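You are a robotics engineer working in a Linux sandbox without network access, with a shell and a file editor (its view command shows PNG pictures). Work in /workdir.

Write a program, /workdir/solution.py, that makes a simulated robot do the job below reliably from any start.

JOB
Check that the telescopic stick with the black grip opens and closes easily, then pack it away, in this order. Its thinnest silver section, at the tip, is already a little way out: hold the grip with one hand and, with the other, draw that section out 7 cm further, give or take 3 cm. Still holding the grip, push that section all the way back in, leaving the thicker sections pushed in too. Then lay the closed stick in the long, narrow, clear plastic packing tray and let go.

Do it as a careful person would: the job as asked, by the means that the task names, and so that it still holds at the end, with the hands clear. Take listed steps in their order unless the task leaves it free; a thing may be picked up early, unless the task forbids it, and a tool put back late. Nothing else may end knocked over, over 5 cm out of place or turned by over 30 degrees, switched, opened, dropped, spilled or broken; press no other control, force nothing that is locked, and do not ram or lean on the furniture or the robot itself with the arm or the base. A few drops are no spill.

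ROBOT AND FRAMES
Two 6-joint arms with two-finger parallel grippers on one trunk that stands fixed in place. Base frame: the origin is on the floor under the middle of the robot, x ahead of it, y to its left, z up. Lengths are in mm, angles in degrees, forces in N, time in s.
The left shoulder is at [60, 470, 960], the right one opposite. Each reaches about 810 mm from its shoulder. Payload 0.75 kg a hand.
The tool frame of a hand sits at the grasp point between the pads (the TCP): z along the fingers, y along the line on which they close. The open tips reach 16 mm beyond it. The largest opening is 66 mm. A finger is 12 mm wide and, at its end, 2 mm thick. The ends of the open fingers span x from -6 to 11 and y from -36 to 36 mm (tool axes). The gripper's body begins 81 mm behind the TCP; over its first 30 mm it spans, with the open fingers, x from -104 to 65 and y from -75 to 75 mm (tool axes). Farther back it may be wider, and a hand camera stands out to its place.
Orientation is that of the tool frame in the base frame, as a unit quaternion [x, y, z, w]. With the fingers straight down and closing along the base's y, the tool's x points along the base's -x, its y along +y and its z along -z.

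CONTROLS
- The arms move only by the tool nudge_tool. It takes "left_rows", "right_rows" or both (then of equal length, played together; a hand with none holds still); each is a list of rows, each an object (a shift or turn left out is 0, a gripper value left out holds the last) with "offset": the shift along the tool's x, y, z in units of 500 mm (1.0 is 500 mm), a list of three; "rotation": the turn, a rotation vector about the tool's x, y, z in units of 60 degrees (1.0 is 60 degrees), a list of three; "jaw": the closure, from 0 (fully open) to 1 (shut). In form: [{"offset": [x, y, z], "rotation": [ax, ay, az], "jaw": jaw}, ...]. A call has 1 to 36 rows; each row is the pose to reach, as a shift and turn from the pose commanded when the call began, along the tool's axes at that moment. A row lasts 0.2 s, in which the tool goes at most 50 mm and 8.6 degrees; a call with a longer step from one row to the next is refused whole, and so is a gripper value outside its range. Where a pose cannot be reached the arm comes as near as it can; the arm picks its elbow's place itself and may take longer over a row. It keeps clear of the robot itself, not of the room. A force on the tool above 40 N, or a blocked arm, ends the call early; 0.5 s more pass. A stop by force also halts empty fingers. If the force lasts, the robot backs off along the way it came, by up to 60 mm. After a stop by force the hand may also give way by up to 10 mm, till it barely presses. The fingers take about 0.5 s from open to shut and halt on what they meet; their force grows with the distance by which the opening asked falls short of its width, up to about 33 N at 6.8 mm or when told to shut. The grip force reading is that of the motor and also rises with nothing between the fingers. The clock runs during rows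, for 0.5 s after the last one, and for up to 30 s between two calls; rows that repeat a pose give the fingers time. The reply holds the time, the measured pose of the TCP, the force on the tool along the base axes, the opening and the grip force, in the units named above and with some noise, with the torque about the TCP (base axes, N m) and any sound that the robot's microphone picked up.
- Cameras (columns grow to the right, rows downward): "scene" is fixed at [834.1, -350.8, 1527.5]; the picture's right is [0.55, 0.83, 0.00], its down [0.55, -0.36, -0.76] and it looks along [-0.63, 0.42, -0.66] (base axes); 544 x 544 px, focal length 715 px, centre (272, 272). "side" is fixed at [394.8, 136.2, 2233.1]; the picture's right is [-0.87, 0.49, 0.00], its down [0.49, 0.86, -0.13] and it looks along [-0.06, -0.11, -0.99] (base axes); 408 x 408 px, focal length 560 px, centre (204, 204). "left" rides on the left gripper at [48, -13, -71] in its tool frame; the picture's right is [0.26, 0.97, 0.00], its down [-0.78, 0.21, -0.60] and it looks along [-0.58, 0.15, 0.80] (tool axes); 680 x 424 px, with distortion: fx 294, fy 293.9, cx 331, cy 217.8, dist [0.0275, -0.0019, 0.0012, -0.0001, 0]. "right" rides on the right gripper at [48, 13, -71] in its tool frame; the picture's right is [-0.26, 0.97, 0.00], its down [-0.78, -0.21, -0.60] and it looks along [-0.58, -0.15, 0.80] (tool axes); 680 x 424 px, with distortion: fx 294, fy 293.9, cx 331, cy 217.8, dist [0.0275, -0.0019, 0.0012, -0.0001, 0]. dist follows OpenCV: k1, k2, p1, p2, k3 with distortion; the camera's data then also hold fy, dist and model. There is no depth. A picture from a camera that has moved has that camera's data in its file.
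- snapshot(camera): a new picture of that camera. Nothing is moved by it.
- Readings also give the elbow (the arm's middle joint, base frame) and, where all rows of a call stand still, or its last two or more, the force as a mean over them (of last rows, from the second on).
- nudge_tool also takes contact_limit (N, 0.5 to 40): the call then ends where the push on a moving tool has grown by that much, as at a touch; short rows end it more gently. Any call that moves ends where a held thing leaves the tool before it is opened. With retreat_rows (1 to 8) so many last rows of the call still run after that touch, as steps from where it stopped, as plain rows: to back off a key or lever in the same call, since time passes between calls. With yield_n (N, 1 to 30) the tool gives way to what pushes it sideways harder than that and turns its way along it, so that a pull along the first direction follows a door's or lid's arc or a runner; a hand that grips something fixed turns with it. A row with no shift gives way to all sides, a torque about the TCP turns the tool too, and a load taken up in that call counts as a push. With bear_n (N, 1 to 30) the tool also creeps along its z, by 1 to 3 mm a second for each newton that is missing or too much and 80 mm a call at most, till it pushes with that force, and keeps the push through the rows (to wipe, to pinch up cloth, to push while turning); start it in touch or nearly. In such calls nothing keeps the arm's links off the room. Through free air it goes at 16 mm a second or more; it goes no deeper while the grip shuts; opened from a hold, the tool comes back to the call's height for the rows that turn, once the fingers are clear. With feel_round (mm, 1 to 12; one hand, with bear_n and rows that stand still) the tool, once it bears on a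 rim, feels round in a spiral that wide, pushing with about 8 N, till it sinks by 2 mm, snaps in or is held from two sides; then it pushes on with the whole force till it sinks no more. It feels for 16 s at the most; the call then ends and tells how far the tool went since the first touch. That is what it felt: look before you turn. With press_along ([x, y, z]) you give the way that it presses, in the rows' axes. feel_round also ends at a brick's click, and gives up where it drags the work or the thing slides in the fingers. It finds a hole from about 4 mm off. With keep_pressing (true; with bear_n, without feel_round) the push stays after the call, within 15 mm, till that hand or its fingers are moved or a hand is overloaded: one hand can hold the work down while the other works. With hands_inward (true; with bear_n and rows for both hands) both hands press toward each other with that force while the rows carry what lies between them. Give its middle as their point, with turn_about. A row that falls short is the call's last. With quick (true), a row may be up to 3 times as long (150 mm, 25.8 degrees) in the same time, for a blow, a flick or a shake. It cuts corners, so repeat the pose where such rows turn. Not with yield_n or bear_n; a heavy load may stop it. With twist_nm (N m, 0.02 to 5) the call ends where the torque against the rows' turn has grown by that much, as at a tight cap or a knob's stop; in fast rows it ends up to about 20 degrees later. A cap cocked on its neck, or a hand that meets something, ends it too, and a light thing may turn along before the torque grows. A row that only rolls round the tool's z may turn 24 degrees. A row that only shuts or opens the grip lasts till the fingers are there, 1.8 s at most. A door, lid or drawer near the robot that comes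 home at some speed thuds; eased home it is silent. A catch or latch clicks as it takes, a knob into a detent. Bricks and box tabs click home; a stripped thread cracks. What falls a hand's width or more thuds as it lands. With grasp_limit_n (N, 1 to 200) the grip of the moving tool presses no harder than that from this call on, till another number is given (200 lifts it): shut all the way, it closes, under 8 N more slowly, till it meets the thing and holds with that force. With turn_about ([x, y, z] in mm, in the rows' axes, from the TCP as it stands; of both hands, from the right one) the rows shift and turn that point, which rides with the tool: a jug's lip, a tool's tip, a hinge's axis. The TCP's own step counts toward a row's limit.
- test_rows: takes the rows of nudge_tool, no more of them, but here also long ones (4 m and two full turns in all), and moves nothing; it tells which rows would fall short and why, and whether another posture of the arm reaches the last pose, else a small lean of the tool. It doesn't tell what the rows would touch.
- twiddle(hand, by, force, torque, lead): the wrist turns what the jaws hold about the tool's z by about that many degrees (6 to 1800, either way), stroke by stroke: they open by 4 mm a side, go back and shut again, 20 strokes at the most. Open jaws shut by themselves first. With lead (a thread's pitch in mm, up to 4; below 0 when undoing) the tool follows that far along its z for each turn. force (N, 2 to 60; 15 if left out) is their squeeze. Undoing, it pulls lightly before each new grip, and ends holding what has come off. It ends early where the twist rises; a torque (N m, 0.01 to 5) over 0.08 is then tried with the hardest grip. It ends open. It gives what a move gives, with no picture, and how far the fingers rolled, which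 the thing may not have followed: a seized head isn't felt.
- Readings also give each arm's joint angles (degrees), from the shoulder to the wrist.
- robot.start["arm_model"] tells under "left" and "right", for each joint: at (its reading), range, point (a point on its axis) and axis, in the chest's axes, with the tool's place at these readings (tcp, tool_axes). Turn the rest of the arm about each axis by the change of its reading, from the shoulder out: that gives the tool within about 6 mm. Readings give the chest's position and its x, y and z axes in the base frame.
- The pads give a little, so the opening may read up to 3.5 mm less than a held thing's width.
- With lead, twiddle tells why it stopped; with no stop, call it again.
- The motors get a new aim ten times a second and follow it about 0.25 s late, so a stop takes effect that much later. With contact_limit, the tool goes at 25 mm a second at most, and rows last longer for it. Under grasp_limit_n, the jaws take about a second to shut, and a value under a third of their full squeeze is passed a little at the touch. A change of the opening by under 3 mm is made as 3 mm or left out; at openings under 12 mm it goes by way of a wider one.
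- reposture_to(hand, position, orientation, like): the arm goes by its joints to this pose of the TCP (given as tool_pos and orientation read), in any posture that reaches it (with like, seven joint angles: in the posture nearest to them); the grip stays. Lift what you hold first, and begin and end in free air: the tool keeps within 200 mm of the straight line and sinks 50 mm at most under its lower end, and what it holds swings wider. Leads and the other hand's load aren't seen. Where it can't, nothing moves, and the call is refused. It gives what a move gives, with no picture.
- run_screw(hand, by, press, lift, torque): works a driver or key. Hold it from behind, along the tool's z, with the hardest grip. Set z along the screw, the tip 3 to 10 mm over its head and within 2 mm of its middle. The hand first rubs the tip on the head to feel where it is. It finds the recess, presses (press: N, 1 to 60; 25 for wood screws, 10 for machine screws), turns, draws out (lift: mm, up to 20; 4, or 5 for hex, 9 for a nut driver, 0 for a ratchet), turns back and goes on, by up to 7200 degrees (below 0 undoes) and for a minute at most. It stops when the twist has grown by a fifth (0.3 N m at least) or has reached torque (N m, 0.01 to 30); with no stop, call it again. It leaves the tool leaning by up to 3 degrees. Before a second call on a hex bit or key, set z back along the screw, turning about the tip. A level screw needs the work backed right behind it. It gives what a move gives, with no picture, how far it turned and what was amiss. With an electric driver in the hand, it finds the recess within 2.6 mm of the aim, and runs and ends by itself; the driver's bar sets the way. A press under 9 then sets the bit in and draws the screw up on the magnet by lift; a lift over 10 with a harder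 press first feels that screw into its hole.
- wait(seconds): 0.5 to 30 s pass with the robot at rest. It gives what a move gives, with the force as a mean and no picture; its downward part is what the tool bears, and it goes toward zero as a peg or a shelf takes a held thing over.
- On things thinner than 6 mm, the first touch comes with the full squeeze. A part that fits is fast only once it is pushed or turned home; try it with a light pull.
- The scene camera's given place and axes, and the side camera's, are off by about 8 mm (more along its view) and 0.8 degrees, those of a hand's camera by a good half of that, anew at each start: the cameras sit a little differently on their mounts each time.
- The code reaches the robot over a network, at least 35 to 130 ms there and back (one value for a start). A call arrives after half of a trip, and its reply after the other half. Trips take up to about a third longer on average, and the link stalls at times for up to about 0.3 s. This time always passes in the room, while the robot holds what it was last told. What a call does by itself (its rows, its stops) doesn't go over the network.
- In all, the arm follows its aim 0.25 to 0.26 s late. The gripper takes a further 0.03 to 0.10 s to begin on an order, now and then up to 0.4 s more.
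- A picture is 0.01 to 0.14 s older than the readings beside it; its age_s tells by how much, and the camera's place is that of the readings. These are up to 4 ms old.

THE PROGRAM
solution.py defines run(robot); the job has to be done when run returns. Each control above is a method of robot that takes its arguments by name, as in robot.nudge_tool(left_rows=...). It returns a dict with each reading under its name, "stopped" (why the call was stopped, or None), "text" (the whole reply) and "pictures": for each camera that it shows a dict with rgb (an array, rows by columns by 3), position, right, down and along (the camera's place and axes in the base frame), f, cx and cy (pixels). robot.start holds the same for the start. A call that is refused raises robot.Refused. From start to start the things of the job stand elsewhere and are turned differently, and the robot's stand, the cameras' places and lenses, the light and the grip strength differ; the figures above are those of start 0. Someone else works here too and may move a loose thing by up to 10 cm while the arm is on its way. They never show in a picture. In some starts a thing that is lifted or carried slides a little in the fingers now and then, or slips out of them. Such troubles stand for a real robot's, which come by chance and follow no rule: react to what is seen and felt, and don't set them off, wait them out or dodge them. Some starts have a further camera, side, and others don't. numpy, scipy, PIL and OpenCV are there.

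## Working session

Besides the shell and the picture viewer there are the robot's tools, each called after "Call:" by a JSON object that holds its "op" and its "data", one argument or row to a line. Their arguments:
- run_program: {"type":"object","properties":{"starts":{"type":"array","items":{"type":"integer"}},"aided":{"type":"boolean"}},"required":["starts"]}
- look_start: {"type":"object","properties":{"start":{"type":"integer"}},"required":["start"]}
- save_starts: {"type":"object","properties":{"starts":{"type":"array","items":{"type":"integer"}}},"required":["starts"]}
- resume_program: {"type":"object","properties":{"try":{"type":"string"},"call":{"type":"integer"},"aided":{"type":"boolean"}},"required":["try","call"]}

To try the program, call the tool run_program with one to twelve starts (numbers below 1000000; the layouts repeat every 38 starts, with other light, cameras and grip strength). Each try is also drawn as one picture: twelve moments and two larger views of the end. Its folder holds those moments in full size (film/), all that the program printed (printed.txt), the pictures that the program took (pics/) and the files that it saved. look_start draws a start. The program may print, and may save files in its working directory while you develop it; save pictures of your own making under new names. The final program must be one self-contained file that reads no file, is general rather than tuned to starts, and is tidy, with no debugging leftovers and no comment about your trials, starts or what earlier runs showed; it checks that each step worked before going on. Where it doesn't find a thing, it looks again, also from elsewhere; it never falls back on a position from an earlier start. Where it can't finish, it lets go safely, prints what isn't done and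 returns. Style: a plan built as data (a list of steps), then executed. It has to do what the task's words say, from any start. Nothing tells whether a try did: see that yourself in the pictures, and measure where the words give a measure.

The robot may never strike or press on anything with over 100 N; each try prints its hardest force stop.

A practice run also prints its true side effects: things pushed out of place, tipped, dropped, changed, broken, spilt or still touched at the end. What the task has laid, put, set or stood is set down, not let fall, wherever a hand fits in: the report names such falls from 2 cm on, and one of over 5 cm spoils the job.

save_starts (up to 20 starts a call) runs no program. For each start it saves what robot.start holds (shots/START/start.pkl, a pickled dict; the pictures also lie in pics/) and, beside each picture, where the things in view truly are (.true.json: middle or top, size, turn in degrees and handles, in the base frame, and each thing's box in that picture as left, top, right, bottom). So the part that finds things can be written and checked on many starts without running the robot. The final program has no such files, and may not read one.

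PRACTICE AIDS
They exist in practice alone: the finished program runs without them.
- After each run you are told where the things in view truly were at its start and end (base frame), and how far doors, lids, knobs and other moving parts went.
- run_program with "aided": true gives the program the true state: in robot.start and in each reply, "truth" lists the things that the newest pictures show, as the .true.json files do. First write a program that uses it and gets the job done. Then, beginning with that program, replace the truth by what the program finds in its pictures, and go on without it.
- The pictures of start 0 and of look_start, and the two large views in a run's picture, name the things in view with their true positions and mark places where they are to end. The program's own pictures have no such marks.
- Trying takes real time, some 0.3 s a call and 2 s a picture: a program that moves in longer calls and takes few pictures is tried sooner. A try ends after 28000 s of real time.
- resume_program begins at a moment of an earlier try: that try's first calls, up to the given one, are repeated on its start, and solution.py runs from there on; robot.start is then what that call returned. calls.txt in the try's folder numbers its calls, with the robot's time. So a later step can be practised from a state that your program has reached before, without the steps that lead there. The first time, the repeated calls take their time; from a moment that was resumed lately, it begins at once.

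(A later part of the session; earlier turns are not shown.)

```bash
cd /workdir && cat src/e_planner.py src/f_job.py
```

```text
# ---------------------------------------------------------------- choosing holds and places

DRAW = 70.0
BALANCE, CAP_STATION = 20.0, 161.0
HOVER = 35.0
CARRY_HEIGHT = TABLE_TOP + 37
LOW_ELBOW = 1192.0      # a microphone hangs over the left shoulder: that arm works stretched, with its elbow low
RIGHTMOST_TIP = -330.0
REGRASP_COST = 20.0


def rolled(pose, roll):
    return Pose(pose.p, pose.R @ turn(X * roll))


@dataclass(frozen=True)
class Hold:
    """A hand across the stick, its fingertips `bite` past the axis. The left looks toward the tip, the right toward the butt."""
    arm: Arm
    station: float
    pitch: float
    bite: float = 8.0

    def on(self, stick):
        """The hand's pose for a pose of the stick."""
        axes, lean = straddling(0 if self.arm.name == "left" else 180, self.pitch), np.radians(self.pitch)
        behind = FINGERTIP + (5.5 * abs(np.sin(lean)) - self.bite) / np.cos(lean)
        return stick @ Pose(self.station * X - behind * axes[:, 2], axes)

    @property
    def nose(self):
        """How far the hand's body juts out along the stick, the way it looks."""
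        lean = np.radians(self.pitch)
        return 104 * np.cos(lean) - (75 if self.pitch > 0 else 135) * np.sin(lean)


def cheapest(options, cost):
    """The option of least cost, with that cost; the cost is infinite where none will do."""
    return min(((option, cost(option)) for option in options), key=lambda pair: pair[1], default=(None, np.inf))


class Planner:
    def __init__(self, body, belief):
        self.left, self.right, self.belief = body.left, body.right, belief

    def strain(self, arm, *poses):
        """A cost for postures near the joints' limits or with the left elbow high; infinite if out of reach."""
        joints = np.array([self.belief.joints_for(arm, pose) for pose in poses])
        margin = min((joints - JOINT_LOW).min(), (JOINT_HIGH - joints).min())
        if margin < 0:
            return np.inf
        elbow = max(arm.links(q)[0][2] for q in joints) if arm is self.left else 0
        return 1.5 * max(0.0, 8 - margin) + max(0.0, elbow - LOW_ELBOW)

    def pick_cost(self, hold, stick):
        hand = hold.on(stick)
        cramped = max(0.0, 34 - self.belief.gap_to_tray(stick.carry(hold.station * X)))
        return self.strain(hold.arm, hand, hand.shifted(HOVER * Z)) + cramped

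    def fitted(self, hold, stick):
        """The hold, and the opening on the way down, that keep the fingers off the tray's walls."""
        axis = stick.carry(hold.station * X)
        gap = self.belief.gap_to_tray(axis)
        bite = np.clip(axis[2] - TABLE_TOP - TRAY_HEIGHT + 4, 4, hold.bite) if gap == 0 else hold.bite
        clear_above = axis[2] - bite > TABLE_TOP + TRAY_HEIGHT + 2
        return replace(hold, bite=bite), 44.0 if clear_above else np.clip(2 * gap - 18, 27, 44)

    # ---- at the tray

    def in_tray(self, above=0.0):
        """The pose of the closed stick in the tray, with its tip toward the robot's right."""
        tray = self.belief.place(self.belief.tray)
        along = -np.sign(tray.R[1, 0]) * tray.R[:, 0]
        middle = tray.p - along * (STICK_REAR + STICK_FRONT) / 2
        return lying(middle[0], middle[1], yaw_of(along), TABLE_TOP + TRAY_FLOOR + GRIP[2] + above)

    def release_place(self, roll, higher=0.0):
        """Where the stick is let go: the fingers do not fit into the tray, and the lower one just clears its rim."""
        return rolled(self.in_tray(9.5 + abs(roll) / 7 + higher) @ Pose(-Y * roll / 14, np.eye(3)), roll)

    def roll_in_tray(self, arm, hand_for):
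        """The least roll about the stick with which a hand gets it to the tray, and its cost."""
        return cheapest(range(-12, 51, 4), lambda roll: roll ** 2 / 25 + self.strain(
            arm, hand_for(self.release_place(roll)), hand_for(self.release_place(roll, 15))))

    def carrying_holds(self):
        """Holds near enough to the balance point for the stick not to droop, each with its cost at the tray."""
        holds = [Hold(self.left, station, pitch) for station in (-12, -28) for pitch in range(-8, 33, 8)]
        holds += [Hold(self.right, station, pitch) for station in (32, 46, 60) for pitch in range(0, 33, 8)]
        return {hold: self.roll_in_tray(hold.arm, hold.on)[1] + 0.1 * abs(hold.station - BALANCE) + hold.pitch ** 2 / 130
                for hold in holds}

    def grips(self):
        """The left hand's holds on the grip that leave room for the other hand, at their cost with or without a new hold later."""
        holds = self.carrying_holds()
        later = min(min(holds.values()), 100) + REGRASP_COST
        return {hold: min(cost, later + hold.pitch ** 2 / 130) for hold, cost in holds.items()
                if hold.arm is self.left and hold.station + hold.nose <= 85}

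    def watching(self, arm):
        """A posture in which a free hand's camera sees its own end of the tray."""
        stick = self.in_tray()
        way, station = (1, STICK_REAR) if arm is self.left else (-1, STICK_FRONT)
        end, along = stick.carry(station * X), yaw_of(way * stick.R[:, 0])

        def pose(option):
            aside, back, pitch = option
            return Pose(end - back * heading(along + way * aside) + 65 * Z, straddling(along + way * aside, pitch))

        option, cost = cheapest(product(range(-20, 71, 10), (45, 75, 105, 150, 200), (0, 15, 28)),
                                lambda o: self.strain(arm, pose(o)) + 0.2 * abs(o[0]) + 0.15 * o[1] + 0.1 * abs(o[2] - 15)
                                + 0.2 * max(0.0, RIGHTMOST_TIP - pose(o).p[1]))
        return self.belief.joints_for(arm, pose(option)) if cost < 60 else None

    # ---- between the table's edge and the tray

    def direct_hold(self, holds, stick):
        """The best hold on the stick as it lies, and what it costs beyond the best of all."""
        hold, cost = cheapest(holds, lambda hold: holds[hold] + self.pick_cost(hold, stick))
        return hold, cost - min(holds.values()) if np.isfinite(cost) else cost

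    def work_place(self, holds, stick, way_cost):
        """A place on the bare table where one of the best holds is easily taken."""
        edge, best = self.belief.table_edge(), sorted(holds, key=holds.get)[:4]

        def cost(place):
            easy = min(holds[hold] + self.pick_cost(hold, place) for hold in best)
            return easy if np.isinf(easy) else (
                easy + way_cost(place) + 0.02 * stick.gap(place)[0] + 0.05 * abs(place.p[0] - edge - 110)
                + np.interp(self.belief.stick_gap(place), (0, 20, 50), (60, 9, 0))
                + 0.2 * max(0.0, RIGHTMOST_TIP + CAP_STATION + DRAW + 30 - place.p[1]))

        places = product((60, 85, 110, 135, 160, 200, 240), range(-190, 220, 12), (-90, -100))
        return cheapest((lying(edge + inward, y, yaw) for inward, y, yaw in places), cost)

    def in_the_way(self, stick, place):
        """Whether the stick would meet the tray if it were slid to a place."""
        room = np.clip(self.belief.stick_gap(stick) - 3, 1, 22)
        return min(self.belief.stick_gap(stick.towards(place, share)) for share in (0, 0.25, 0.5, 0.75, 1)) < room

    def stroke(self, stick, goal):
        """The hold that gets the stick farthest toward a goal, and the place it gets to.

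        A hold far from the balance point can only slide the stick, and so cannot take it past the tray.
        """
        holds = [Hold(self.right, *option) for option in product((-20, 32, 60, 90, 118), (8, 20, 32))]
        holds += [Hold(self.left, *option) for option in product((-75, -45, -20, 0, 32, 60, 90), (-20, -10, 0, 12, 24))]
        nearest = self.belief.table_edge() + 55
        places = [stick.towards(goal, share).shifted(-X * back) for share in np.linspace(0.1, 1, 19) for back in (0, 25, 50)]
        places = [(place, self.in_the_way(stick, place)) for place in places if place.p[0] > nearest and self.belief.stick_gap(place) > 14]
        starts = {hold: self.pick_cost(hold, stick) + 0.04 * abs(hold.station - BALANCE) + hold.pitch ** 2 / 300 for hold in holds}
        options = [(hold, place) for hold in sorted(holds, key=starts.get)[:16] for place, blocked in places
                   if not blocked or abs(hold.station - BALANCE) < 50]
        option, cost = cheapest(options, lambda o: starts[o[0]] + self.pick_cost(*o) + 0.25 * o[1].gap(goal)[0])
        return option if np.isfinite(cost) else None

    def presenting(self, grip, hand_for, stick, farthest):
        """Where to hold the stick out, and the right hand's pitch, so that it gets to the cap all the way."""
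        def cost(option):
            place, pitch = option
            shut, drawn = Hold(self.right, CAP_STATION, pitch), Hold(self.right, CAP_STATION + farthest, pitch)
            if grip.station + grip.nose + shut.nose + 25 > CAP_STATION:
                return np.inf
            return (self.strain(self.left, hand_for(place)) + 0.03 * stick.gap(place)[0] + 0.1 * stick.gap(place)[1]
                    + self.strain(self.right, shut.on(place), shut.on(place).shifted(HOVER * Z), drawn.on(place))
                    + 0.2 * max(0.0, RIGHTMOST_TIP - drawn.on(place).p[1]) + 0.1 * pitch
                    + 0.3 * max(0.0, 30 - self.belief.stick_gap(place)))

        edge = self.belief.table_edge()
        places = [lying(edge + inward, stick.p[1] + aside, -90, CARRY_HEIGHT)
                  for inward in range(70, 231, 20) for aside in range(-120, 100, 15)]
        return cheapest(product(places, (16, 24, 32)), cost)


# ---------------------------------------------------------------- the job

RIGHT_READY = (20, 0, 92, 19, 81, -72)
LEFT_READY, LEFT_ASIDE = (57, 38, 42, 0, 92, -33), (85, 38, 42, 0, 92, -5)
FOLDED = (-54, 166, -80, 92, 0)
# A left hand that starts beyond the microphone folds back and turns round behind it.
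BEHIND_MICROPHONE = [(-70, -30, 120, 0, 95, -20), (-75, -45, 145, -60, 85, 0), (-75, *FOLDED), (104, *FOLDED),
                     (104, -5, 125, -80, 92, 0), (98, 12, 98, -80, 92, 0), (80, 28, 66, -75, 88, 0), (58, 36, 45, -35, 85, -10)]
LOOKOUTS = [(LEFT_ASIDE, RIGHT_READY), (LEFT_ASIDE, (42, 15, 68, 0, 90, -48)), ((57, 38, 42, 0, 92, 95), (20, 15, 68, 0, 90, -50))]
HALF_OPEN = 44.0
SHUT = 1.5


def radius_at(station):
    return GRIP[2] if station < GRIP[1] else TUBE_RADIUS if station < COLLARS[0] else CAP[2]


class Job:
    def __init__(self, robot):
        self.robot, self.body = robot, Body(robot)
        self.left, self.right = self.body.arms
        self.belief = Belief(self.body, robot.start)
        self.stick, self.tray = self.belief.stick, self.belief.tray
        self.planner = Planner(self.body, self.belief)
        self.fixed_cameras = [name for name in ("scene", "side") if name in robot.start["pictures"]]
        left_way = BEHIND_MICROPHONE * bool(self.left.joints[0] < 0) + [LEFT_READY]
        self.way_in = [(self.right, RIGHT_READY)] + [(self.left, posture) for posture in left_way]
        self.first_out = self.hold = self.cap_pitch = None
        self.drawn = self.pushed = False

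    # ---- looking

    def pictures(self, *arms):
        self.belief.allow_for_travel()
        names = [arm.name for arm in arms] + self.fixed_cameras
        views = [View(name, self.robot.snapshot(camera=name)["pictures"][name]) for name in names]
        for view in views[:len(arms)]:
            self.belief.observe_fingers(view)
        return views

    def look(self, *arms):
        """Look with the fixed cameras and those of some hands; gives the good matches of the stick and of the tray."""
        views = self.pictures(*arms)
        return self.belief.update(views, self.stick), self.belief.update(views, self.tray)

    def stick_place(self):
        return self.belief.place(self.stick)

    def off_place(self, place):
        """How far the closed stick's ends are from where they would be at a place: along, across and in height."""
        ends = np.outer([STICK_REAR, STICK_FRONT], X)
        return np.abs((self.stick_place().carry(ends) - place.carry(ends)) @ turn(Z * yaw_of(place.R[:, 0]))).max(0)

    def hand_for(self, place):
        """Where the hand that holds the stick has to be for the stick to be at a place."""
        return place @ self.stick_place().inverse() @ self.belief.hand(self.stick.holder)

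    # ---- moving

    def insist(self, arm, motion):
        """Make a motion, going on after a stop or two."""
        for _ in range(3):
            stopped = motion()
            self.check_hold()
            if not stopped:
                return
        raise Trouble(f"the {arm.name} arm did not get there ({stopped})")

    def check_hold(self):
        if self.stick.holder and self.stick.holder.width < 10:
            self.let_go()
            raise Trouble("the stick slipped out of the fingers")

    def move(self, arm, pose, within=1.5, step=28.0):
        """Take a hand along a line to where it truly is to be."""
        self.insist(arm, lambda: self.body.settle(arm, self.belief.reading_for(arm, pose), within, step))

    def jaws(self, arm, opening):
        self.insist(arm, lambda: self.body.jaws(arm, opening))

    def rise(self, arm):
        """Lift an empty hand until its fingertips are clear above the stick."""
        hand = self.belief.hand(arm)
        near = self.stick.anchor is not None and np.linalg.norm(self.stick_place().inverse().carry(hand.p)[1:]) < 50
        missing = (self.stick_place().p[2] if near else TABLE_TOP + GRIP[2]) + 42 - hand.p[2]
        if missing > 8:
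            self.move(arm, hand.shifted(missing * Z), within=7)

    def travel(self, arm, posture):
        if np.abs(arm.joints - posture).max() > 3.5:
            self.rise(arm)
            self.insist(arm, lambda: self.body.swing(arm, np.array(posture, float)))

    def clear_away(self, arm):
        self.travel(arm, LEFT_ASIDE if arm is self.left else RIGHT_READY)

    # ---- handling the stick

    def reach(self, hold):
        """Bring an open hand down around the stick, looking and correcting on the way."""
        arm, anchor, heights = hold.arm, self.stick.anchor, (0,)
        planned_cost = self.planner.pick_cost(hold, self.stick_place())
        fitted, opening = self.planner.fitted(hold, self.stick_place())
        if arm.width < opening - 4 or self.belief.hand(arm).gap(fitted.on(self.stick_place()))[0] > 25:
            self.travel(arm, self.belief.joints_for(arm, hold.on(self.stick_place()).shifted(HOVER * Z)))
            heights = HOVER, 20, 0
        for height in heights:
            wanted = FULL_OPENING if height == HOVER and arm.name not in self.belief.calibrated else opening
            if abs(arm.width - wanted) > 4:
                self.jaws(arm, wanted)
            tolerance = 2.2 + height / 10 * opening / HALF_OPEN
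            for _ in range(5):
                self.move(arm, fitted.on(self.stick_place()).shifted(height * Z), within=0.8 * tolerance)
                seen, _ = self.look(arm)
                if arm.name not in seen:
                    raise Trouble(f"the {arm.name} hand does not see the stick")
                if self.stick.anchor is not anchor or self.planner.pick_cost(hold, self.stick_place()) > planned_cost + 12:
                    raise Trouble("things lie otherwise than was planned for")
                fitted, opening = self.planner.fitted(hold, self.stick_place())
                distance, angle = self.belief.hand(arm).gap(fitted.on(self.stick_place()).shifted(height * Z))
                if distance < tolerance and angle < tolerance + 0.5:
                    break
            if distance > 2.5 * tolerance:
                raise Trouble(f"the {arm.name} hand stays {distance:.0f} mm off the stick")
        return opening

    def close_on(self, hold):
        opening = self.reach(hold)
        self.jaws(hold.arm, 0)
        if not -4 < hold.arm.width - 2 * radius_at(hold.station) < 3:
            self.jaws(hold.arm, opening)
            self.rise(hold.arm)
            raise Trouble(f"the {hold.arm.name} hand did not get hold of the stick")

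    def take(self, hold):
        """Grasp the lying stick, which the pads then centre and align."""
        self.clear_away(self.body.other(hold.arm))
        self.close_on(hold)
        held = self.belief.hand(hold.arm).inverse() @ self.stick_place()
        along, across = unit(held.R[:, 0] * [1, 0, 1]), np.sign(held.R[1, 1]) * Y
        anchor = Pose(held.carry(hold.station * X) * [1, 0, 1], np.column_stack([along, across, np.cross(along, across)]))
        self.belief.put(self.stick, anchor, hold.station, [2, 0.4, 1.5, 0.6, 1.0, 0.5], hold.arm)
        self.hold = hold

    def let_go(self, opening=HALF_OPEN):
        arm = self.stick.holder
        self.belief.lay(self.stick, self.stick_place(), (4, 4, 1.5, 0.5))
        self.hold, self.drawn = None, self.pushed
        self.jaws(arm, opening)

    def lift(self):
        """Raise the held stick, and see that it hangs level and high enough to pass over the tray."""
        for _ in range(3):
            here = self.stick_place()
            place = lying(*here.p[:2], yaw_of(here.R[:, 0]), CARRY_HEIGHT)
            place = rolled(place, turn_of(place.R.T @ here.R)[0])
            if self.off_place(place)[2] < 6:
                return
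            self.move(self.hold.arm, self.hand_for(place), within=4, step=14)
            self.look(self.hold.arm)
        if self.off_place(place)[2] > 9:
            raise Trouble("the stick droops in the fingers")

    def carry(self, place, height):
        self.move(self.hold.arm, self.hand_for(place.shifted((height - place.p[2]) * Z)), within=4, step=18)

    def set_down(self, place):
        arm, here = self.hold.arm, self.stick_place()
        if self.planner.in_the_way(here, place):
            self.lift()
        elif here.p[2] < place.p[2] + 3:
            self.move(arm, self.belief.hand(arm).shifted(6 * Z), within=4)
        self.carry(place, self.stick_place().p[2])
        self.move(arm, self.hand_for(place), within=3, step=10)
        self.let_go(self.planner.fitted(self.hold, place)[1])
        self.rise(arm)
        self.look(arm)

    def put_back(self, holds):
        """Lay the held stick on the bare table, where one of these holds can be taken."""
        arm, here = self.hold.arm, self.stick_place()
        self.clear_away(self.body.other(arm))
        place, cost = self.planner.work_place(
            holds, here, lambda place: self.planner.strain(arm, self.hand_for(place), self.hand_for(place).shifted(HOVER * Z)))
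        if not np.isfinite(cost):
            raise Trouble("there is no place to lay the stick down")
        self.set_down(place)

    def fetch(self, holds_now):
        """Shift the stick, by either hand, until one of the best holds is easy; then take that."""
        if self.hold:
            self.put_back(holds_now())
        for strokes in range(6):
            holds, here = holds_now(), self.stick_place()
            hold, extra = self.planner.direct_hold(holds, here)
            if extra < 8 or strokes == 5:
                break
            goal, cost = self.planner.work_place(holds, here, lambda place: 15 * self.planner.in_the_way(here, place))
            stroke = self.planner.stroke(here, goal) if np.isfinite(cost) else None
            if stroke is None or here.gap(stroke[1])[0] < 8:
                break
            self.take(stroke[0])
            self.set_down(stroke[1])
        if not np.isfinite(extra):
            raise Trouble("the stick cannot be brought within reach")
        self.take(hold)

    def slide_tip(self, goal, tolerance, beyond):
        """With the right hand on the cap, slide the tip section until it is seen to be `goal` mm out.

        The soft arms give a little, so the hand is sent `beyond` the goal.
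        """
        for attempt in range(5):
            self.close_on(Hold(self.right, CAP_STATION + self.belief.out(), self.cap_pitch))
            way = goal - self.belief.out()
            hand = self.belief.hand(self.right).shifted((way + np.sign(way) * (beyond + 2 * attempt)) * self.stick_place().R[:, 0])
            self.body.glide(self.right, self.belief.reading_for(self.right, hand), step=7, straight=True)
            self.belief.expect_out(max(goal, 2.0), 3 + abs(way) / 20)
            self.belief.loosen("stick", [2, 0, 0.5, 0.5, 1.5, 0])
            self.body.jaws(self.right, HALF_OPEN)
            self.check_hold()
            seen, _ = self.look(self.right, self.left)
            if any(match.found("cap") >= 4 for match in seen.values()) and abs(self.belief.out() - goal) < tolerance:
                return
        raise Trouble(f"the tip section stays {self.belief.out():.0f} mm out instead of {goal:.0f} mm")

    # ---- what is still to do

    def untried(self):
        return not self.pushed or self.belief.out() > 2 * SHUT

    def unpacked(self):
        return self.hold is not None or np.any(self.off_place(self.planner.in_tray()) > (7, 10, 5))

    def holds_grip(self):
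        return self.hold is not None and self.hold in self.planner.grips()

    def hold_gets_to_tray(self):
        if self.hold is None or abs(self.hold.station - BALANCE) > 50:
            return False
        _, cost = self.planner.roll_in_tray(self.hold.arm, self.hand_for)
        return cost <= min(self.planner.carrying_holds().values()) + REGRASP_COST

    # ---- the steps

    def get_ready(self):
        while self.way_in:
            self.travel(*self.way_in[0])
            del self.way_in[0]
        for arm in self.body.arms:
            self.body.measure_play(arm)

    def find(self):
        for lookout in [None] + LOOKOUTS:
            for arm, posture in zip(self.body.arms, lookout or ()):
                if arm is not self.stick.holder:
                    self.travel(arm, posture)
            views = self.pictures(*self.body.arms) if lookout or self.first_out else self.pictures()
            stick_seen, tray_seen = (self.belief.update(views, thing) for thing in (self.stick, self.tray))
            if stick_seen and tray_seen:
                self.first_out = self.first_out or self.belief.out()
                return
        raise Trouble(f"the {'tray' if stick_seen else 'stick'} is not to be seen")

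    def take_grip(self):
        self.fetch(self.planner.grips)

    def hold_out(self):
        self.lift()
        (place, self.cap_pitch), cost = self.planner.presenting(self.hold, self.hand_for, self.stick_place(), self.first_out + DRAW)
        if not np.isfinite(cost):
            raise Trouble("the right hand cannot get to the tip")
        if np.any(self.off_place(place) > 7):
            self.rise(self.right)
            self.carry(place, CARRY_HEIGHT)
            self.look(self.left, self.right)

    def draw_tip(self):
        if self.belief.out() > self.first_out + 15:
            self.slide_tip(self.first_out, 10, beyond=7)
        self.slide_tip(self.first_out + DRAW, 12, beyond=8)
        self.drawn = True

    def push_tip(self):
        self.slide_tip(0.0, SHUT, beyond=14)
        self.pushed = True

    def take_for_tray(self):
        if not np.isfinite(min(self.planner.carrying_holds().values())):
            raise Trouble("the tray is out of reach")
        self.fetch(self.planner.carrying_holds)

    def pack(self):
        arm, other, anchor = self.hold.arm, self.body.other(self.hold.arm), self.tray.anchor
        self.clear_away(other)
        self.lift()
        roll, cost = self.planner.roll_in_tray(arm, self.hand_for)
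        if not np.isfinite(cost):
            raise Trouble("the tray is out of reach with this hold")
        self.carry(self.planner.release_place(roll), CARRY_HEIGHT + roll / 7)
        if (posture := self.planner.watching(other)) is not None:
            self.travel(other, posture)
        for higher, tolerance in ((10, 4.0), (0, 2.0)):
            for moves in range(7):
                stick_seen, tray_seen = self.look(arm, other)
                if not (stick_seen and tray_seen) or self.tray.anchor is not anchor:
                    raise Trouble("the tray or the stick is not where it was")
                place = self.planner.release_place(roll, higher)
                if self.off_place(place).max() < tolerance * (1 + moves / 8) or moves == 6:
                    break
                self.move(arm, self.hand_for(place), within=0.6 * tolerance, step=10)
        if np.any(self.off_place(place) > (4.5, 6, 7)):
            raise Trouble("the stick does not get in line with the tray")
        self.let_go(arm.width + 9)
        self.body.glide(arm, arm.pose @ Pose(-28 * Z, np.eye(3)), step=10, straight=True)

    def check(self):
        stick_seen, tray_seen = self.look(self.left, self.right)
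        for arm in (self.right, self.left):
            self.clear_away(arm)
        if not (stick_seen and tray_seen):
            self.find()
        if self.unpacked() or self.untried():
            raise Trouble("the stick does not lie closed in the tray")

    def leave_safely(self):
        """Lay down what is held, and take the hands away."""
        with suppress(Trouble, self.robot.Refused):
            if self.hold:
                self.put_back({self.hold: 0.0})
        with suppress(Trouble, self.robot.Refused):
            if self.hold:
                self.move(self.hold.arm, self.belief.hand(self.hold.arm).shifted((self.planner.in_tray(9).p - self.stick_place().p) * Z))
        if self.hold:
            self.let_go()
        for arm in () if self.way_in else (self.right, self.left):
            with suppress(Trouble, self.robot.Refused):
                self.clear_away(arm)


@dataclass
class Step:
    purpose: str
    action: callable
    needed: callable = lambda job: True


PLAN = [
    Step("bring both hands over the table", Job.get_ready, lambda job: job.way_in),
    Step("find the stick and the tray", Job.find),
    Step("take the black grip in the left hand", Job.take_grip, lambda job: job.untried() and not job.holds_grip()),
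    Step("hold the tip out to the right hand", Job.hold_out, Job.untried),
    Step("draw the tip section out by 7 cm", Job.draw_tip, lambda job: not job.drawn),
    Step("push the tip section all the way in", Job.push_tip, Job.untried),
    Step("take a hold that gets to the tray", Job.take_for_tray, lambda job: job.unpacked() and not job.hold_gets_to_tray()),
    Step("lay the stick in the tray", Job.pack, Job.unpacked),
    Step("clear the hands away and see that the stick lies in the tray", Job.check),
]
PASSES = 12


def run(robot):
    """Go through the plan; after a setback go through it again, leaving out what is done."""
    job, index = Job(robot), 0
    for _ in range(PASSES):
        try:
            for index, step in enumerate(PLAN):
                if step.needed(job):
                    step.action(job)
        except (Trouble, robot.Refused) as trouble:
            print(f"Setback while trying to {PLAN[index].purpose}: {trouble}.")
        else:
            print("The stick has been opened and closed, and lies in the tray.")
            return
    job.leave_safely()
    print("Not done: " + "; ".join(step.purpose for step in PLAN[index:]) + ".")
```

```bash
cd /workdir && cat dev/trace.py dev/hook.py dev/load.py; ls runs
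```

```text
import pickle
np.set_printoptions(precision=1,suppress=True,linewidth=200)
class Spy:
    """dev wrapper: logs every call"""
    def __init__(s,robot): s._r=robot; s.start=robot.start; s.Refused=robot.Refused; s.log=[('start',{},robot.start)]; s.last=robot.start
    def __getattr__(s,n):
        f=getattr(s._r,n)
        def call(**k):
            r=f(**k); s.log.append((n,k,r)); s.last=r
            if r['stopped'] or 'out of reach' in r['text']: print('  !!',len(s.log)-1,(r['stopped'] or '')[11:75],[l for l in r['text'].split('\n') if 'reach' in l])
            return r
        return call
    def save(s): pickle.dump(s.log,open('log.pkl','wb'))
def truth(rep,name):
    t=rep['truth']
    for x in (t if isinstance(t,list) else t['things']):
        if x['name']==name: return x

# ---- dev hook
import traceback
def _show(m): return f"{'' if m.good else 'BAD '}{m.found()}/{m.in_sight()} x{m.found(*CROSSWISE)}/{m.in_sight(*CROSSWISE)} c{m.contrast:.2f} s{m.surprise:.1f}"
_run=run; _obs=Belief.observe; _upd=Belief.update; _R=[None]; _L=[]
def _observe(self,view,thing):
    m=_obs(self,view,thing); _L.append(f'{view.name}:{_show(m)}'); return m
Belief.observe=_observe
def _truth(name):
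    for e in _R[0].log[::-1][:5]:
        if 'truth' in e[2]:
            x=truth(e[2],name)
            if x: return x
def _update(self,views,thing):
    _L.clear(); r=_upd(self,views,thing); s=''
    if thing.anchor is not None:
        P=self.place(thing); s=f'{P.p} yaw{yaw_of(P.R[:,0]):.1f}'
        if thing is self.stick: s+=f' dip{-np.degrees(np.arcsin(P.R[2,0])):.1f} out{self.out():.1f}'
        t=_truth('telescopic stick' if thing is self.stick else 'clear packing tray')
        if t:
            s+=f' |T {np.array(t["centre"],float)} yaw{t["yaw"]}'
            tip=_truth('stick tip section') if thing is self.stick else None
            if tip: d=np.array(tip['centre'],float)-t['centre']; s+=f' tip{np.linalg.norm(d):.1f} dz{d[2]:.1f}'
    print(f'   #{len(_R[0].log)-1} {thing.name} {s}\n        '+' | '.join(_L)); return r
Belief.update=_update
def _wrap(cls,name):
    f=getattr(cls,name)
    def g(self,*a,**k):
        def d(x): return f'{x.arm.name} {x.station:.0f} p{x.pitch}' if isinstance(x,Hold) else f'{x.p}' if isinstance(x,Pose) else x.name if isinstance(x,Arm) else str(x)
        print(f' > #{len(_R[0].log)-1} {name}',*map(d,a)); r=f(self,*a,**k)
        if name in('close_on',): print('   width',a[0].arm.width,'force',_R[0].last.get(a[0].arm.name+'_grasp_force'))
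        return r
    setattr(cls,name,g)
for _n in ('close_on','let_go','carry','slide_tip','lift','set_down'): _wrap(Job,_n)
_mv=Job.move
def _move(self,arm,pose,*a,**k):
    n=len(_R[0].log); _mv(self,arm,pose,*a,**k); h=self.belief.hand(arm); l=_R[0].log[-1][2]
    print(f'   #{len(_R[0].log)-1} move {arm.name} {pose.p} miss{h.p-pose.p} {h.gap(pose)[1]:.1f}deg n{len(_R[0].log)-n} F{np.array(l[arm.name+"_ft_force"])} elbow{arm.links(arm.joints)[0][2]:.0f}')
Job.move=_move
def _step(f):
    def g(job):
        t=[e[2]['time_s'] for e in _R[0].log if 'time_s' in e[2]][-1]
        print(f'== {f.__name__} #{len(_R[0].log)-1} t{t} cal{sorted(job.belief.calibrated)} '+(f"play {job.left.play} {job.right.play}" if f.__name__=="find" else "")); f(job)
    return g
for _s in PLAN: _s.action=_step(_s.action)
def run(robot):
    import io,contextlib
    _R[0]=robot=Spy(robot); buf=io.StringIO()
    try:
        with contextlib.redirect_stdout(buf):
            try: _run(robot)
            except Exception: traceback.print_exc(file=buf)
    finally:
        open('dbg.txt','w').write(buf.getvalue()); robot.save()
        print('\n'.join(l for l in buf.getvalue().split('\n') if not l.startswith(('   ',' > ','== ')) )[-1500:])
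import sys,pickle,glob,os,time,json
for _f in sorted(glob.glob('/workdir/src/*.py')): exec(compile(open(_f).read(),_f,'exec'))
np.set_printoptions(precision=1,suppress=True,linewidth=200)
def truth(rep,name):
    t=rep['truth']
    for x in (t if isinstance(t,list) else t['things']):
        if x['name']==name: return x
LAY={l[0]:l for l in pickle.load(open('/workdir/dev/layouts.pkl','rb'))}
def shot(n): return pickle.load(open(f'/workdir/shots/{n}/start.pkl','rb'))
class Fake:
    def __init__(s,st): s.start=st
def setup(st):
    b=Body(Fake(st)); return b,Belief(b,st)
def draw(bel,view,rgb,things,state=None,sc=2,mask=False):
    im=cv2.resize(np.ascontiguousarray(rgb[...,::-1]),None,fx=sc,fy=sc,interpolation=cv2.INTER_CUBIC)
    for th in things:
        st=bel.state if state is None else state
        rel=bel.eye(view,st).inverse()@bel.place(th,st); out=bel.out(st)*(th is bel.stick)
        maps=bel.maps(view,th)
        if mask: m=cv2.resize(np.isnan(maps[0]).astype(np.uint8),None,fx=sc,fy=sc,interpolation=0)>0; im[m]=im[m]*.7+np.array([60,0,0])
        t=Tracing(view,maps,th.outline,lambda u:(rel,out),np.zeros(1)); off,vis=t.edges(2.5)
        for p,n,o,v in zip(t.pixels[0],t.normal,off,vis):
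            if abs(p).max()>3000: continue
            c=(0,255,0) if abs(o)<1.3 else (0,0,255) if v else (255,255,0); tg=np.array([n[1],-n[0]])*1.5
            cv2.line(im,tuple((((p-tg+.5)*sc-.5)*16).astype(int)),tuple((((p+tg+.5)*sc-.5)*16).astype(int)),c,1,cv2.LINE_AA,4)
    return im
def sheet(ims,cols,out='/tmp/m.png'):
    w=max(i.shape[1] for i in ims);h=max(i.shape[0] for i in ims); M=np.zeros((h*-(-len(ims)//cols),w*cols,3),np.uint8)
    for k,i in enumerate(ims): M[k//cols*h:][:i.shape[0],k%cols*w:][:,:i.shape[1]]=i
    cv2.imwrite(out,M)
def show(m): return f"{'OK ' if m.good else 'BAD'} sh{m.share():.2f} c{m.contrast:.2f} s{m.surprise:.1f} "+' '.join(f'{k}:{a}/{n}' for k,(a,n) in m.parts.items() if n)
def fingers(arm): return Thing("fingers", lambda eye, out: finger_outline(arm.width), 0, Pose(np.zeros(3), np.eye(3)), arm)
def replay(run):
    """yields (index, body, belief, view, rgb, reply) for each snapshot"""
    log=pickle.load(open(run+'/log.pkl','rb')); b,bel=setup(log[0][-1])
    for i,e in enumerate(log[1:],1):
        r=e[-1]
        if 'left_tool_pos' in r:
            for a in b.arms: a.read(r)
        for c,p in r.get('pictures',{}).items(): yield i,b,bel,View(c,p),p['rgb'],r
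003_start8
004_start26
005_start29
006_start21
006_start28
007_start2
007_start24
008_start11
008_start20
008_start23
008_start25
008_start30
008_start31
009_start8
010_start2
010_start8
011_start0
012_start0
013_start2
013_start29
013_start33
```

```bash
cd /workdir && ls runs/013_start29; awk '/== pack/{f=1} f' runs/013_start29/dbg.txt | cut -c1-260 | head -70
```

```text
calls.txt
dbg.txt
film
film.png
log.pkl
pics
printed.txt
solution.py
== pack #159 t169.7 cal['left', 'right'] 
   #160 move right [ 517.5 -124.6 1010. ] miss[-4.2  0.1  1.9] 0.4deg n1 F[-20.4 -11.7  -9.8] elbow1185
 > #161 lift
 > #161 carry [672.9  83.  958.5] 971.5714285714286
   #162 move left [668.5 114.9 979. ] miss[-1.3 -1.9  1.4] 0.6deg n1 F[16.9 -7.   3. ] elbow1147
   #167 stick [673.8  80.7 972. ] yaw-89.0 dip-0.4 out-0.9 |T [673.  82. 970.] yaw-175.0 tip42.0 dz-1.0
        left:BAD 23/37 x17/27 c0.30 s4.2 | right:BAD 9/21 x9/21 c0.55 s2.7 | scene:BAD 12/17 x5/10 c0.41 s1.5 | side:35/37 x27/29 c0.47 s1.1 | left:BAD 21/37 x15/27 c0.30 s1.4 | right:14/21 x14/21 c0.60 s2.4 | scene:BAD 13/20 x7/14 c0.39 s1.7 | side:BAD 18/40 
   #167 tray [675.   66.  930.2] yaw90.2 |T [672.  69. 937.] yaw90.0
        left:BAD 3/3 x0/0 c0.83 s0.7 | right:11/14 x7/10 c0.32 s0.3 | scene:11/14 x2/2 c0.57 s0.1 | side:11/12 x3/3 c0.57 s0.1
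   #172 move left [668.3 115.3 975.9] miss[-0.4  0.   1.1] 0.4deg n5 F[-10.2   4.1  -6.3] elbow1153
   #176 stick [675.7  82.3 960.7] yaw-88.1 dip1.9 out-0.6 |T [673.  85. 966.] yaw-169.0 tip42.2 dz-4.0
        left:BAD 9/37 x2/27 c0.17 s1.4 | right:18/18 x18/18 c0.45 s3.1 | scene:BAD 12/17 x5/10 c0.40 s1.5 | side:35/37 x27/29 c0.46 s1.3 | left:BAD 23/36 x15/27 c0.34 s2.0 | right:BAD 12/21 x12/21 c0.58 s2.7 | scene:BAD 15/22 x7/14 c0.39 s1.1 | side:34/37 x26/
   #176 tray [674.7  66.3 930.2] yaw90.3 |T [672.  69. 937.] yaw90.0
        left:BAD 2/5 x0/3 c0.33 s0.1 | right:BAD 6/13 x3/10 c0.38 s2.0 | scene:BAD 8/10 x0/0 c0.59 s0.5 | side:BAD 6/11 x2/2 c0.62 s0.2 | left:BAD 4/5 x2/3 c0.38 s0.7 | right:BAD 6/12 x4/10 c0.36 s0.8 | scene:BAD 9/12 x1/3 c0.64 s0.5 | side:BAD 5/11 x2/2 c0.60
Setback while trying to lay the stick in the tray: the tray or the stick is not where it was.
== find #176 t190.8 cal['left', 'right'] play [0.2 1.4 0.6 0.3 0.2 0.2] [0.5 1.6 0.9 0.2 0.2 0.4]
   #180 stick [676.   82.2 962. ] yaw-87.8 dip2.4 out-0.4 |T [673.  85. 967.] yaw-169.0 tip42.2 dz-4.0
        left:BAD 10/36 x3/27 c0.13 s0.7 | right:18/18 x18/18 c0.46 s0.7 | scene:BAD 12/17 x5/10 c0.41 s1.1 | side:37/38 x28/29 c0.48 s0.7 | left:BAD 23/37 x15/27 c0.33 s0.9 | right:18/18 x18/18 c0.46 s0.7 | scene:BAD 12/18 x5/11 c0.40 s0.7 | side:37/38 x28/29 
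   #180 tray [674.8  66.2 930.2] yaw90.3 |T [672.  69. 937.] yaw90.0
        left:BAD 3/6 x1/3 c0.45 s0.8 | right:BAD 5/12 x3/10 c0.34 s2.0 | scene:BAD 8/10 x0/1 c0.64 s0.4 | side:10/14 x4/4 c0.55 s0.3
== pack #180 t190.8 cal['left', 'right'] 
 > #181 lift
   #186 move left [670.7 115.8 974.4] miss[-0.7 -0.2 -8.8] 1.0deg n5 F[-4.2  2.1 -8. ] elbow1156
   #189 stick [675.1  81.3 960.3] yaw-87.7 dip1.4 out-0.2 |T [672.  84. 963.] yaw-172.0 tip42.1 dz-2.0
        left:BAD 24/37 x16/27 c0.31 s3.7 | scene:32/32 x26/26 c0.44 s1.1 | side:35/36 x28/29 c0.47 s0.3 | left:BAD 14/36 x10/27 c0.19 s0.9 | scene:32/32 x26/26 c0.44 s0.8 | side:36/37 x28/29 c0.48 s0.9
   #189 tray [675.2  66.1 930.2] yaw90.3 |T [672.  69. 937.] yaw90.0
        left:BAD 4/4 x2/2 c0.43 s0.6 | scene:13/14 x2/2 c0.69 s0.8 | side:BAD 6/11 x2/2 c0.63 s0.1
   #191 move left [669.6 115.  974.3] miss[-1.4  0.4  0.9] 0.4deg n2 F[ 3.8 -1.  -3. ] elbow1159
   #194 stick [673.9  81.8 968.8] yaw-87.6 dip0.8 out0.0 |T [671.  84. 970.] yaw-174.0 tip42.1 dz-2.0
        left:BAD 22/37 x14/27 c0.31 s3.0 | scene:32/32 x26/26 c0.46 s0.8 | side:35/36 x28/29 c0.48 s0.4 | left:BAD 22/37 x14/27 c0.32 s0.7 | scene:31/37 x25/31 c0.46 s1.9 | side:36/37 x28/29 c0.48 s2.8
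   #194 tray [675.4  66.1 930.2] yaw90.4 |T [672.  69. 937.] yaw90.0
        left:BAD 2/3 x0/0 c0.73 s0.7 | scene:18/18 x7/7 c0.67 s0.4 | side:11/13 x3/3 c0.58 s0.2
 > #194 carry [673.3  83.1 957.9] 971.0
   #195 move left [669.4 117.1 978.5] miss[-0.   1.2  0.2] 0.3deg n1 F[24.2 -8.2  3. ] elbow1141
   #200 stick [671.9  84.  972.6] yaw-89.6 dip1.1 out0.5 |T [669.  87. 972.] yaw-178.0 tip43.0 dz-1.0
        left:BAD 24/37 x16/27 c0.30 s2.5 | right:BAD 9/18 x9/18 c0.54 s1.9 | scene:12/15 x5/8 c0.38 s0.7 | side:32/37 x26/29 c0.46 s0.7 | left:25/37 x16/27 c0.30 s0.7 | right:18/18 x18/18 c0.55 s0.5 | scene:11/15 x5/9 c0.38 s0.7 | side:31/36 x25/29 c0.46 s1.4
   #200 tray [673.3  64.3 930.4] yaw90.5 |T [672.  69. 937.] yaw90.0
        left:BAD 4/4 x0/0 c0.77 s0.6 | right:BAD 9/13 x6/10 c0.29 s0.7 | scene:BAD 3/4 x2/2 c0.40 s0.1 | side:BAD 0/0 x0/0 c0.00 s0.0 | left:BAD 4/4 x0/0 c0.77 s0.1 | right:10/13 x7/10 c0.29 s0.8 | scene:BAD 6/17 x4/4 c0.53 s0.7 | side:BAD 0/3 x0/0 c0.56 s0.0
   #205 move left [666.5 113.6 976.8] miss[ 0.7 -0.3 -0. ] 0.1deg n5 F[ 2.3 -1.1 -2.4] elbow1141
   #209 stick [672.8  81.2 965.3] yaw-88.9 dip1.0 out0.6 |T [670.  83. 966.] yaw-174.0 tip42.1 dz-2.0
        left:BAD 21/36 x14/27 c0.27 s4.3 | right:18/18 x18/18 c0.53 s2.0 | scene:12/14 x5/7 c0.44 s0.7 | side:30/36 x25/29 c0.45 s0.4 | left:BAD 21/36 x14/27 c0.27 s0.6 | right:BAD 12/21 x12/21 c0.59 s2.2 | scene:18/26 x12/18 c0.42 s2.1 | side:30/35 x25/29 c0.
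   #209 tray [673.2  64.2 930.4] yaw90.7 |T [672.  69. 937.] yaw90.0
        left:BAD 0/4 x0/1 c0.36 s0.0 | right:BAD 9/13 x6/10 c0.30 s1.6 | scene:BAD 3/10 x1/2 c0.58 s0.2 | side:BAD 2/6 x2/2 c0.48 s0.4 | left:BAD 0/4 x0/1 c0.36 s0.0 | right:BAD 9/13 x6/10 c0.28 s0.6 | scene:BAD 5/6 x1/2 c0.35 s0.3 | side:BAD 2/7 x2/2 c0.63 s0
Setback while trying to lay the stick in the tray: the tray or the stick is not where it was.
== find #209 t225.9 cal['left', 'right'] play [0.2 1.4 0.6 0.3 0.2 0.2] [0.5 1.6 0.9 0.2 0.2 0.4]
   #213 stick [673.1  81.4 966. ] yaw-88.7 dip1.1 out0.6 |T [670.  84. 966.] yaw-174.0 tip42.1 dz-1.0
        left:BAD 21/36 x14/27 c0.28 s2.6 | right:18/18 x18/18 c0.53 s0.2 | scene:13/16 x5/8 c0.40 s0.4 | side:31/36 x25/29 c0.45 s0.3 | left:BAD 19/36 x12/27 c0.29 s0.6 | right:18/18 x18/18 c0.53 s0.2 | scene:BAD 8/18 x4/10 c0.40 s2.5 | side:31/36 x25/29 c0.45
   #213 tray [673.1  64.1 930.4] yaw90.7 |T [672.  69. 937.] yaw90.0
        left:BAD 3/3 x0/0 c0.75 s0.6 | right:BAD 9/13 x6/10 c0.31 s1.4 | scene:BAD 3/10 x2/2 c0.57 s0.1 | side:BAD 3/12 x3/3 c0.51 s0.5 | left:BAD 0/3 x0/0 c0.43 s0.0 | right:BAD 9/12 x6/9 c0.31 s0.6 | scene:BAD 4/9 x2/2 c0.42 s0.2 | side:BAD 3/12 x3/3 c0.61 s
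   #218 stick [673.5  81.7 967.3] yaw-88.3 dip1.4 out0.7 |T [671.  84. 967.] yaw-174.0 tip42.1 dz-2.0
        left:BAD 20/36 x13/27 c0.28 s2.3 | right:BAD 0/0 x0/0 c0.00 s0.0 | scene:35/35 x26/26 c0.44 s1.0 | side:30/36 x25/29 c0.45 s0.4 | left:BAD 19/36 x12/27 c0.29 s0.5 | right:BAD 0/0 x0/0 c0.00 s0.0 | scene:31/38 x25/31 c0.44 s1.6 | side:31/36 x24/29 c0.42
   #218 tray [675.4  66.1 930.2] yaw90.4 |T [672.  69. 937.] yaw90.0
        left:BAD 3/4 x0/0 c0.75 s0.9 | right:BAD 6/13 x4/8 c0.18 s0.7 | scene:14/16 x5/7 c0.61 s0.9 | side:BAD 3/9 x2/2 c0.60 s0.0
== pack #218 t238.5 cal['left', 'right'] 
 > #218 lift
 > #218 carry [673.3  83.1 957.9] 971.0
   #222 move left [668.7 116.  979.8] miss[0.1 1.1 2. ] 0.4deg n4 F[-23.    8.   -9.1] elbow1142
   #227 stick [673.2  83.7 974.5] yaw-89.1 dip0.9 out0.7 |T [671.  86. 974.] yaw-177.0 tip42.0 dz0.0
        left:BAD 20/32 x12/24 c0.29 s1.7 | right:21/21 x21/21 c0.57 s0.2 | scene:14/17 x5/8 c0.40 s0.2 | side:31/35 x26/29 c0.45 s0.4 | left:21/32 x13/24 c0.29 s0.5 | right:21/21 x21/21 c0.56 s0.5 | scene:14/16 x5/7 c0.42 s0.5 | side:31/35 x26/29 c0.45 s1.0
   #227 tray [675.4  66.2 930.2] yaw90.4 |T [672.  69. 937.] yaw90.0
        left:BAD 5/7 x0/2 c0.56 s0.5 | right:BAD 9/13 x6/10 c0.31 s0.7 | scene:12/14 x2/2 c0.50 s0.1 | side:BAD 9/13 x3/3 c0.58 s0.1
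   #228 move left [668.4 115.8 977.5] miss[-0.8 -1.1  0.3] 0.3deg n1 F[-5.9  2.1 -1.9] elbow1140
   #232 stick [671.9  81.3 968.8] yaw-90.0 dip-0.3 out0.5 |T [670.  84. 968.] yaw180.0 tip42.0 dz1.0
        left:BAD 21/36 x13/27 c0.25 s0.3 | right:18/18 x18/18 c0.55 s0.5 | scene:BAD 12/17 x5/10 c0.33 s0.3 | side:28/32 x24/27 c0.45 s0.4 | left:BAD 21/36 x13/27 c0.25 s0.3 | right:18/18 x18/18 c0.56 s0.5 | scene:BAD 8/14 x4/9 c0.46 s3.1 | side:28/32 x24/27 c
   #232 tray [675.4  66.2 930.2] yaw90.4 |T [672.  69. 937.] yaw90.0
        left:BAD 4/4 x0/0 c0.73 s0.1 | right:BAD 9/13 x6/10 c0.31 s0.6 | scene:BAD 3/3 x2/2 c0.38 s0.0 | side:BAD 0/0 x0/0 c0.00 s0.0 | left:BAD 4/4 x0/0 c0.74 s0.1 | right:BAD 9/13 x6/10 c0.30 s0.6 | scene:BAD 4/9 x1/1 c0.19 s0.4 | side:BAD 2/15 x2/4 c0.00 s0
Setback while trying to lay the stick in the tray: the tray or the stick is not where it was.
== find #232 t251.6 cal['left', 'right'] play [0.2 1.4 0.6 0.3 0.2 0.2] [0.5 1.6 0.9 0.2 0.2 0.4]
   #236 stick [672.3  81.5 969.2] yaw-90.0 dip-0.4 out0.5 |T [670.  84. 969.] yaw180.0 tip42.0 dz0.0
        left:BAD 21/36 x13/27 c0.23 s0.3 | right:18/18 x18/18 c0.54 s0.3 | scene:BAD 11/19 x5/12 c0.31 s0.6 | side:29/32 x25/27 c0.47 s0.5 | left:BAD 20/36 x12/27 c0.23 s0.2 | right:18/18 x18/18 c0.55 s0.2 | scene:BAD 7/15 x4/9 c0.39 s3.0 | side:29/32 x25/27 c
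```

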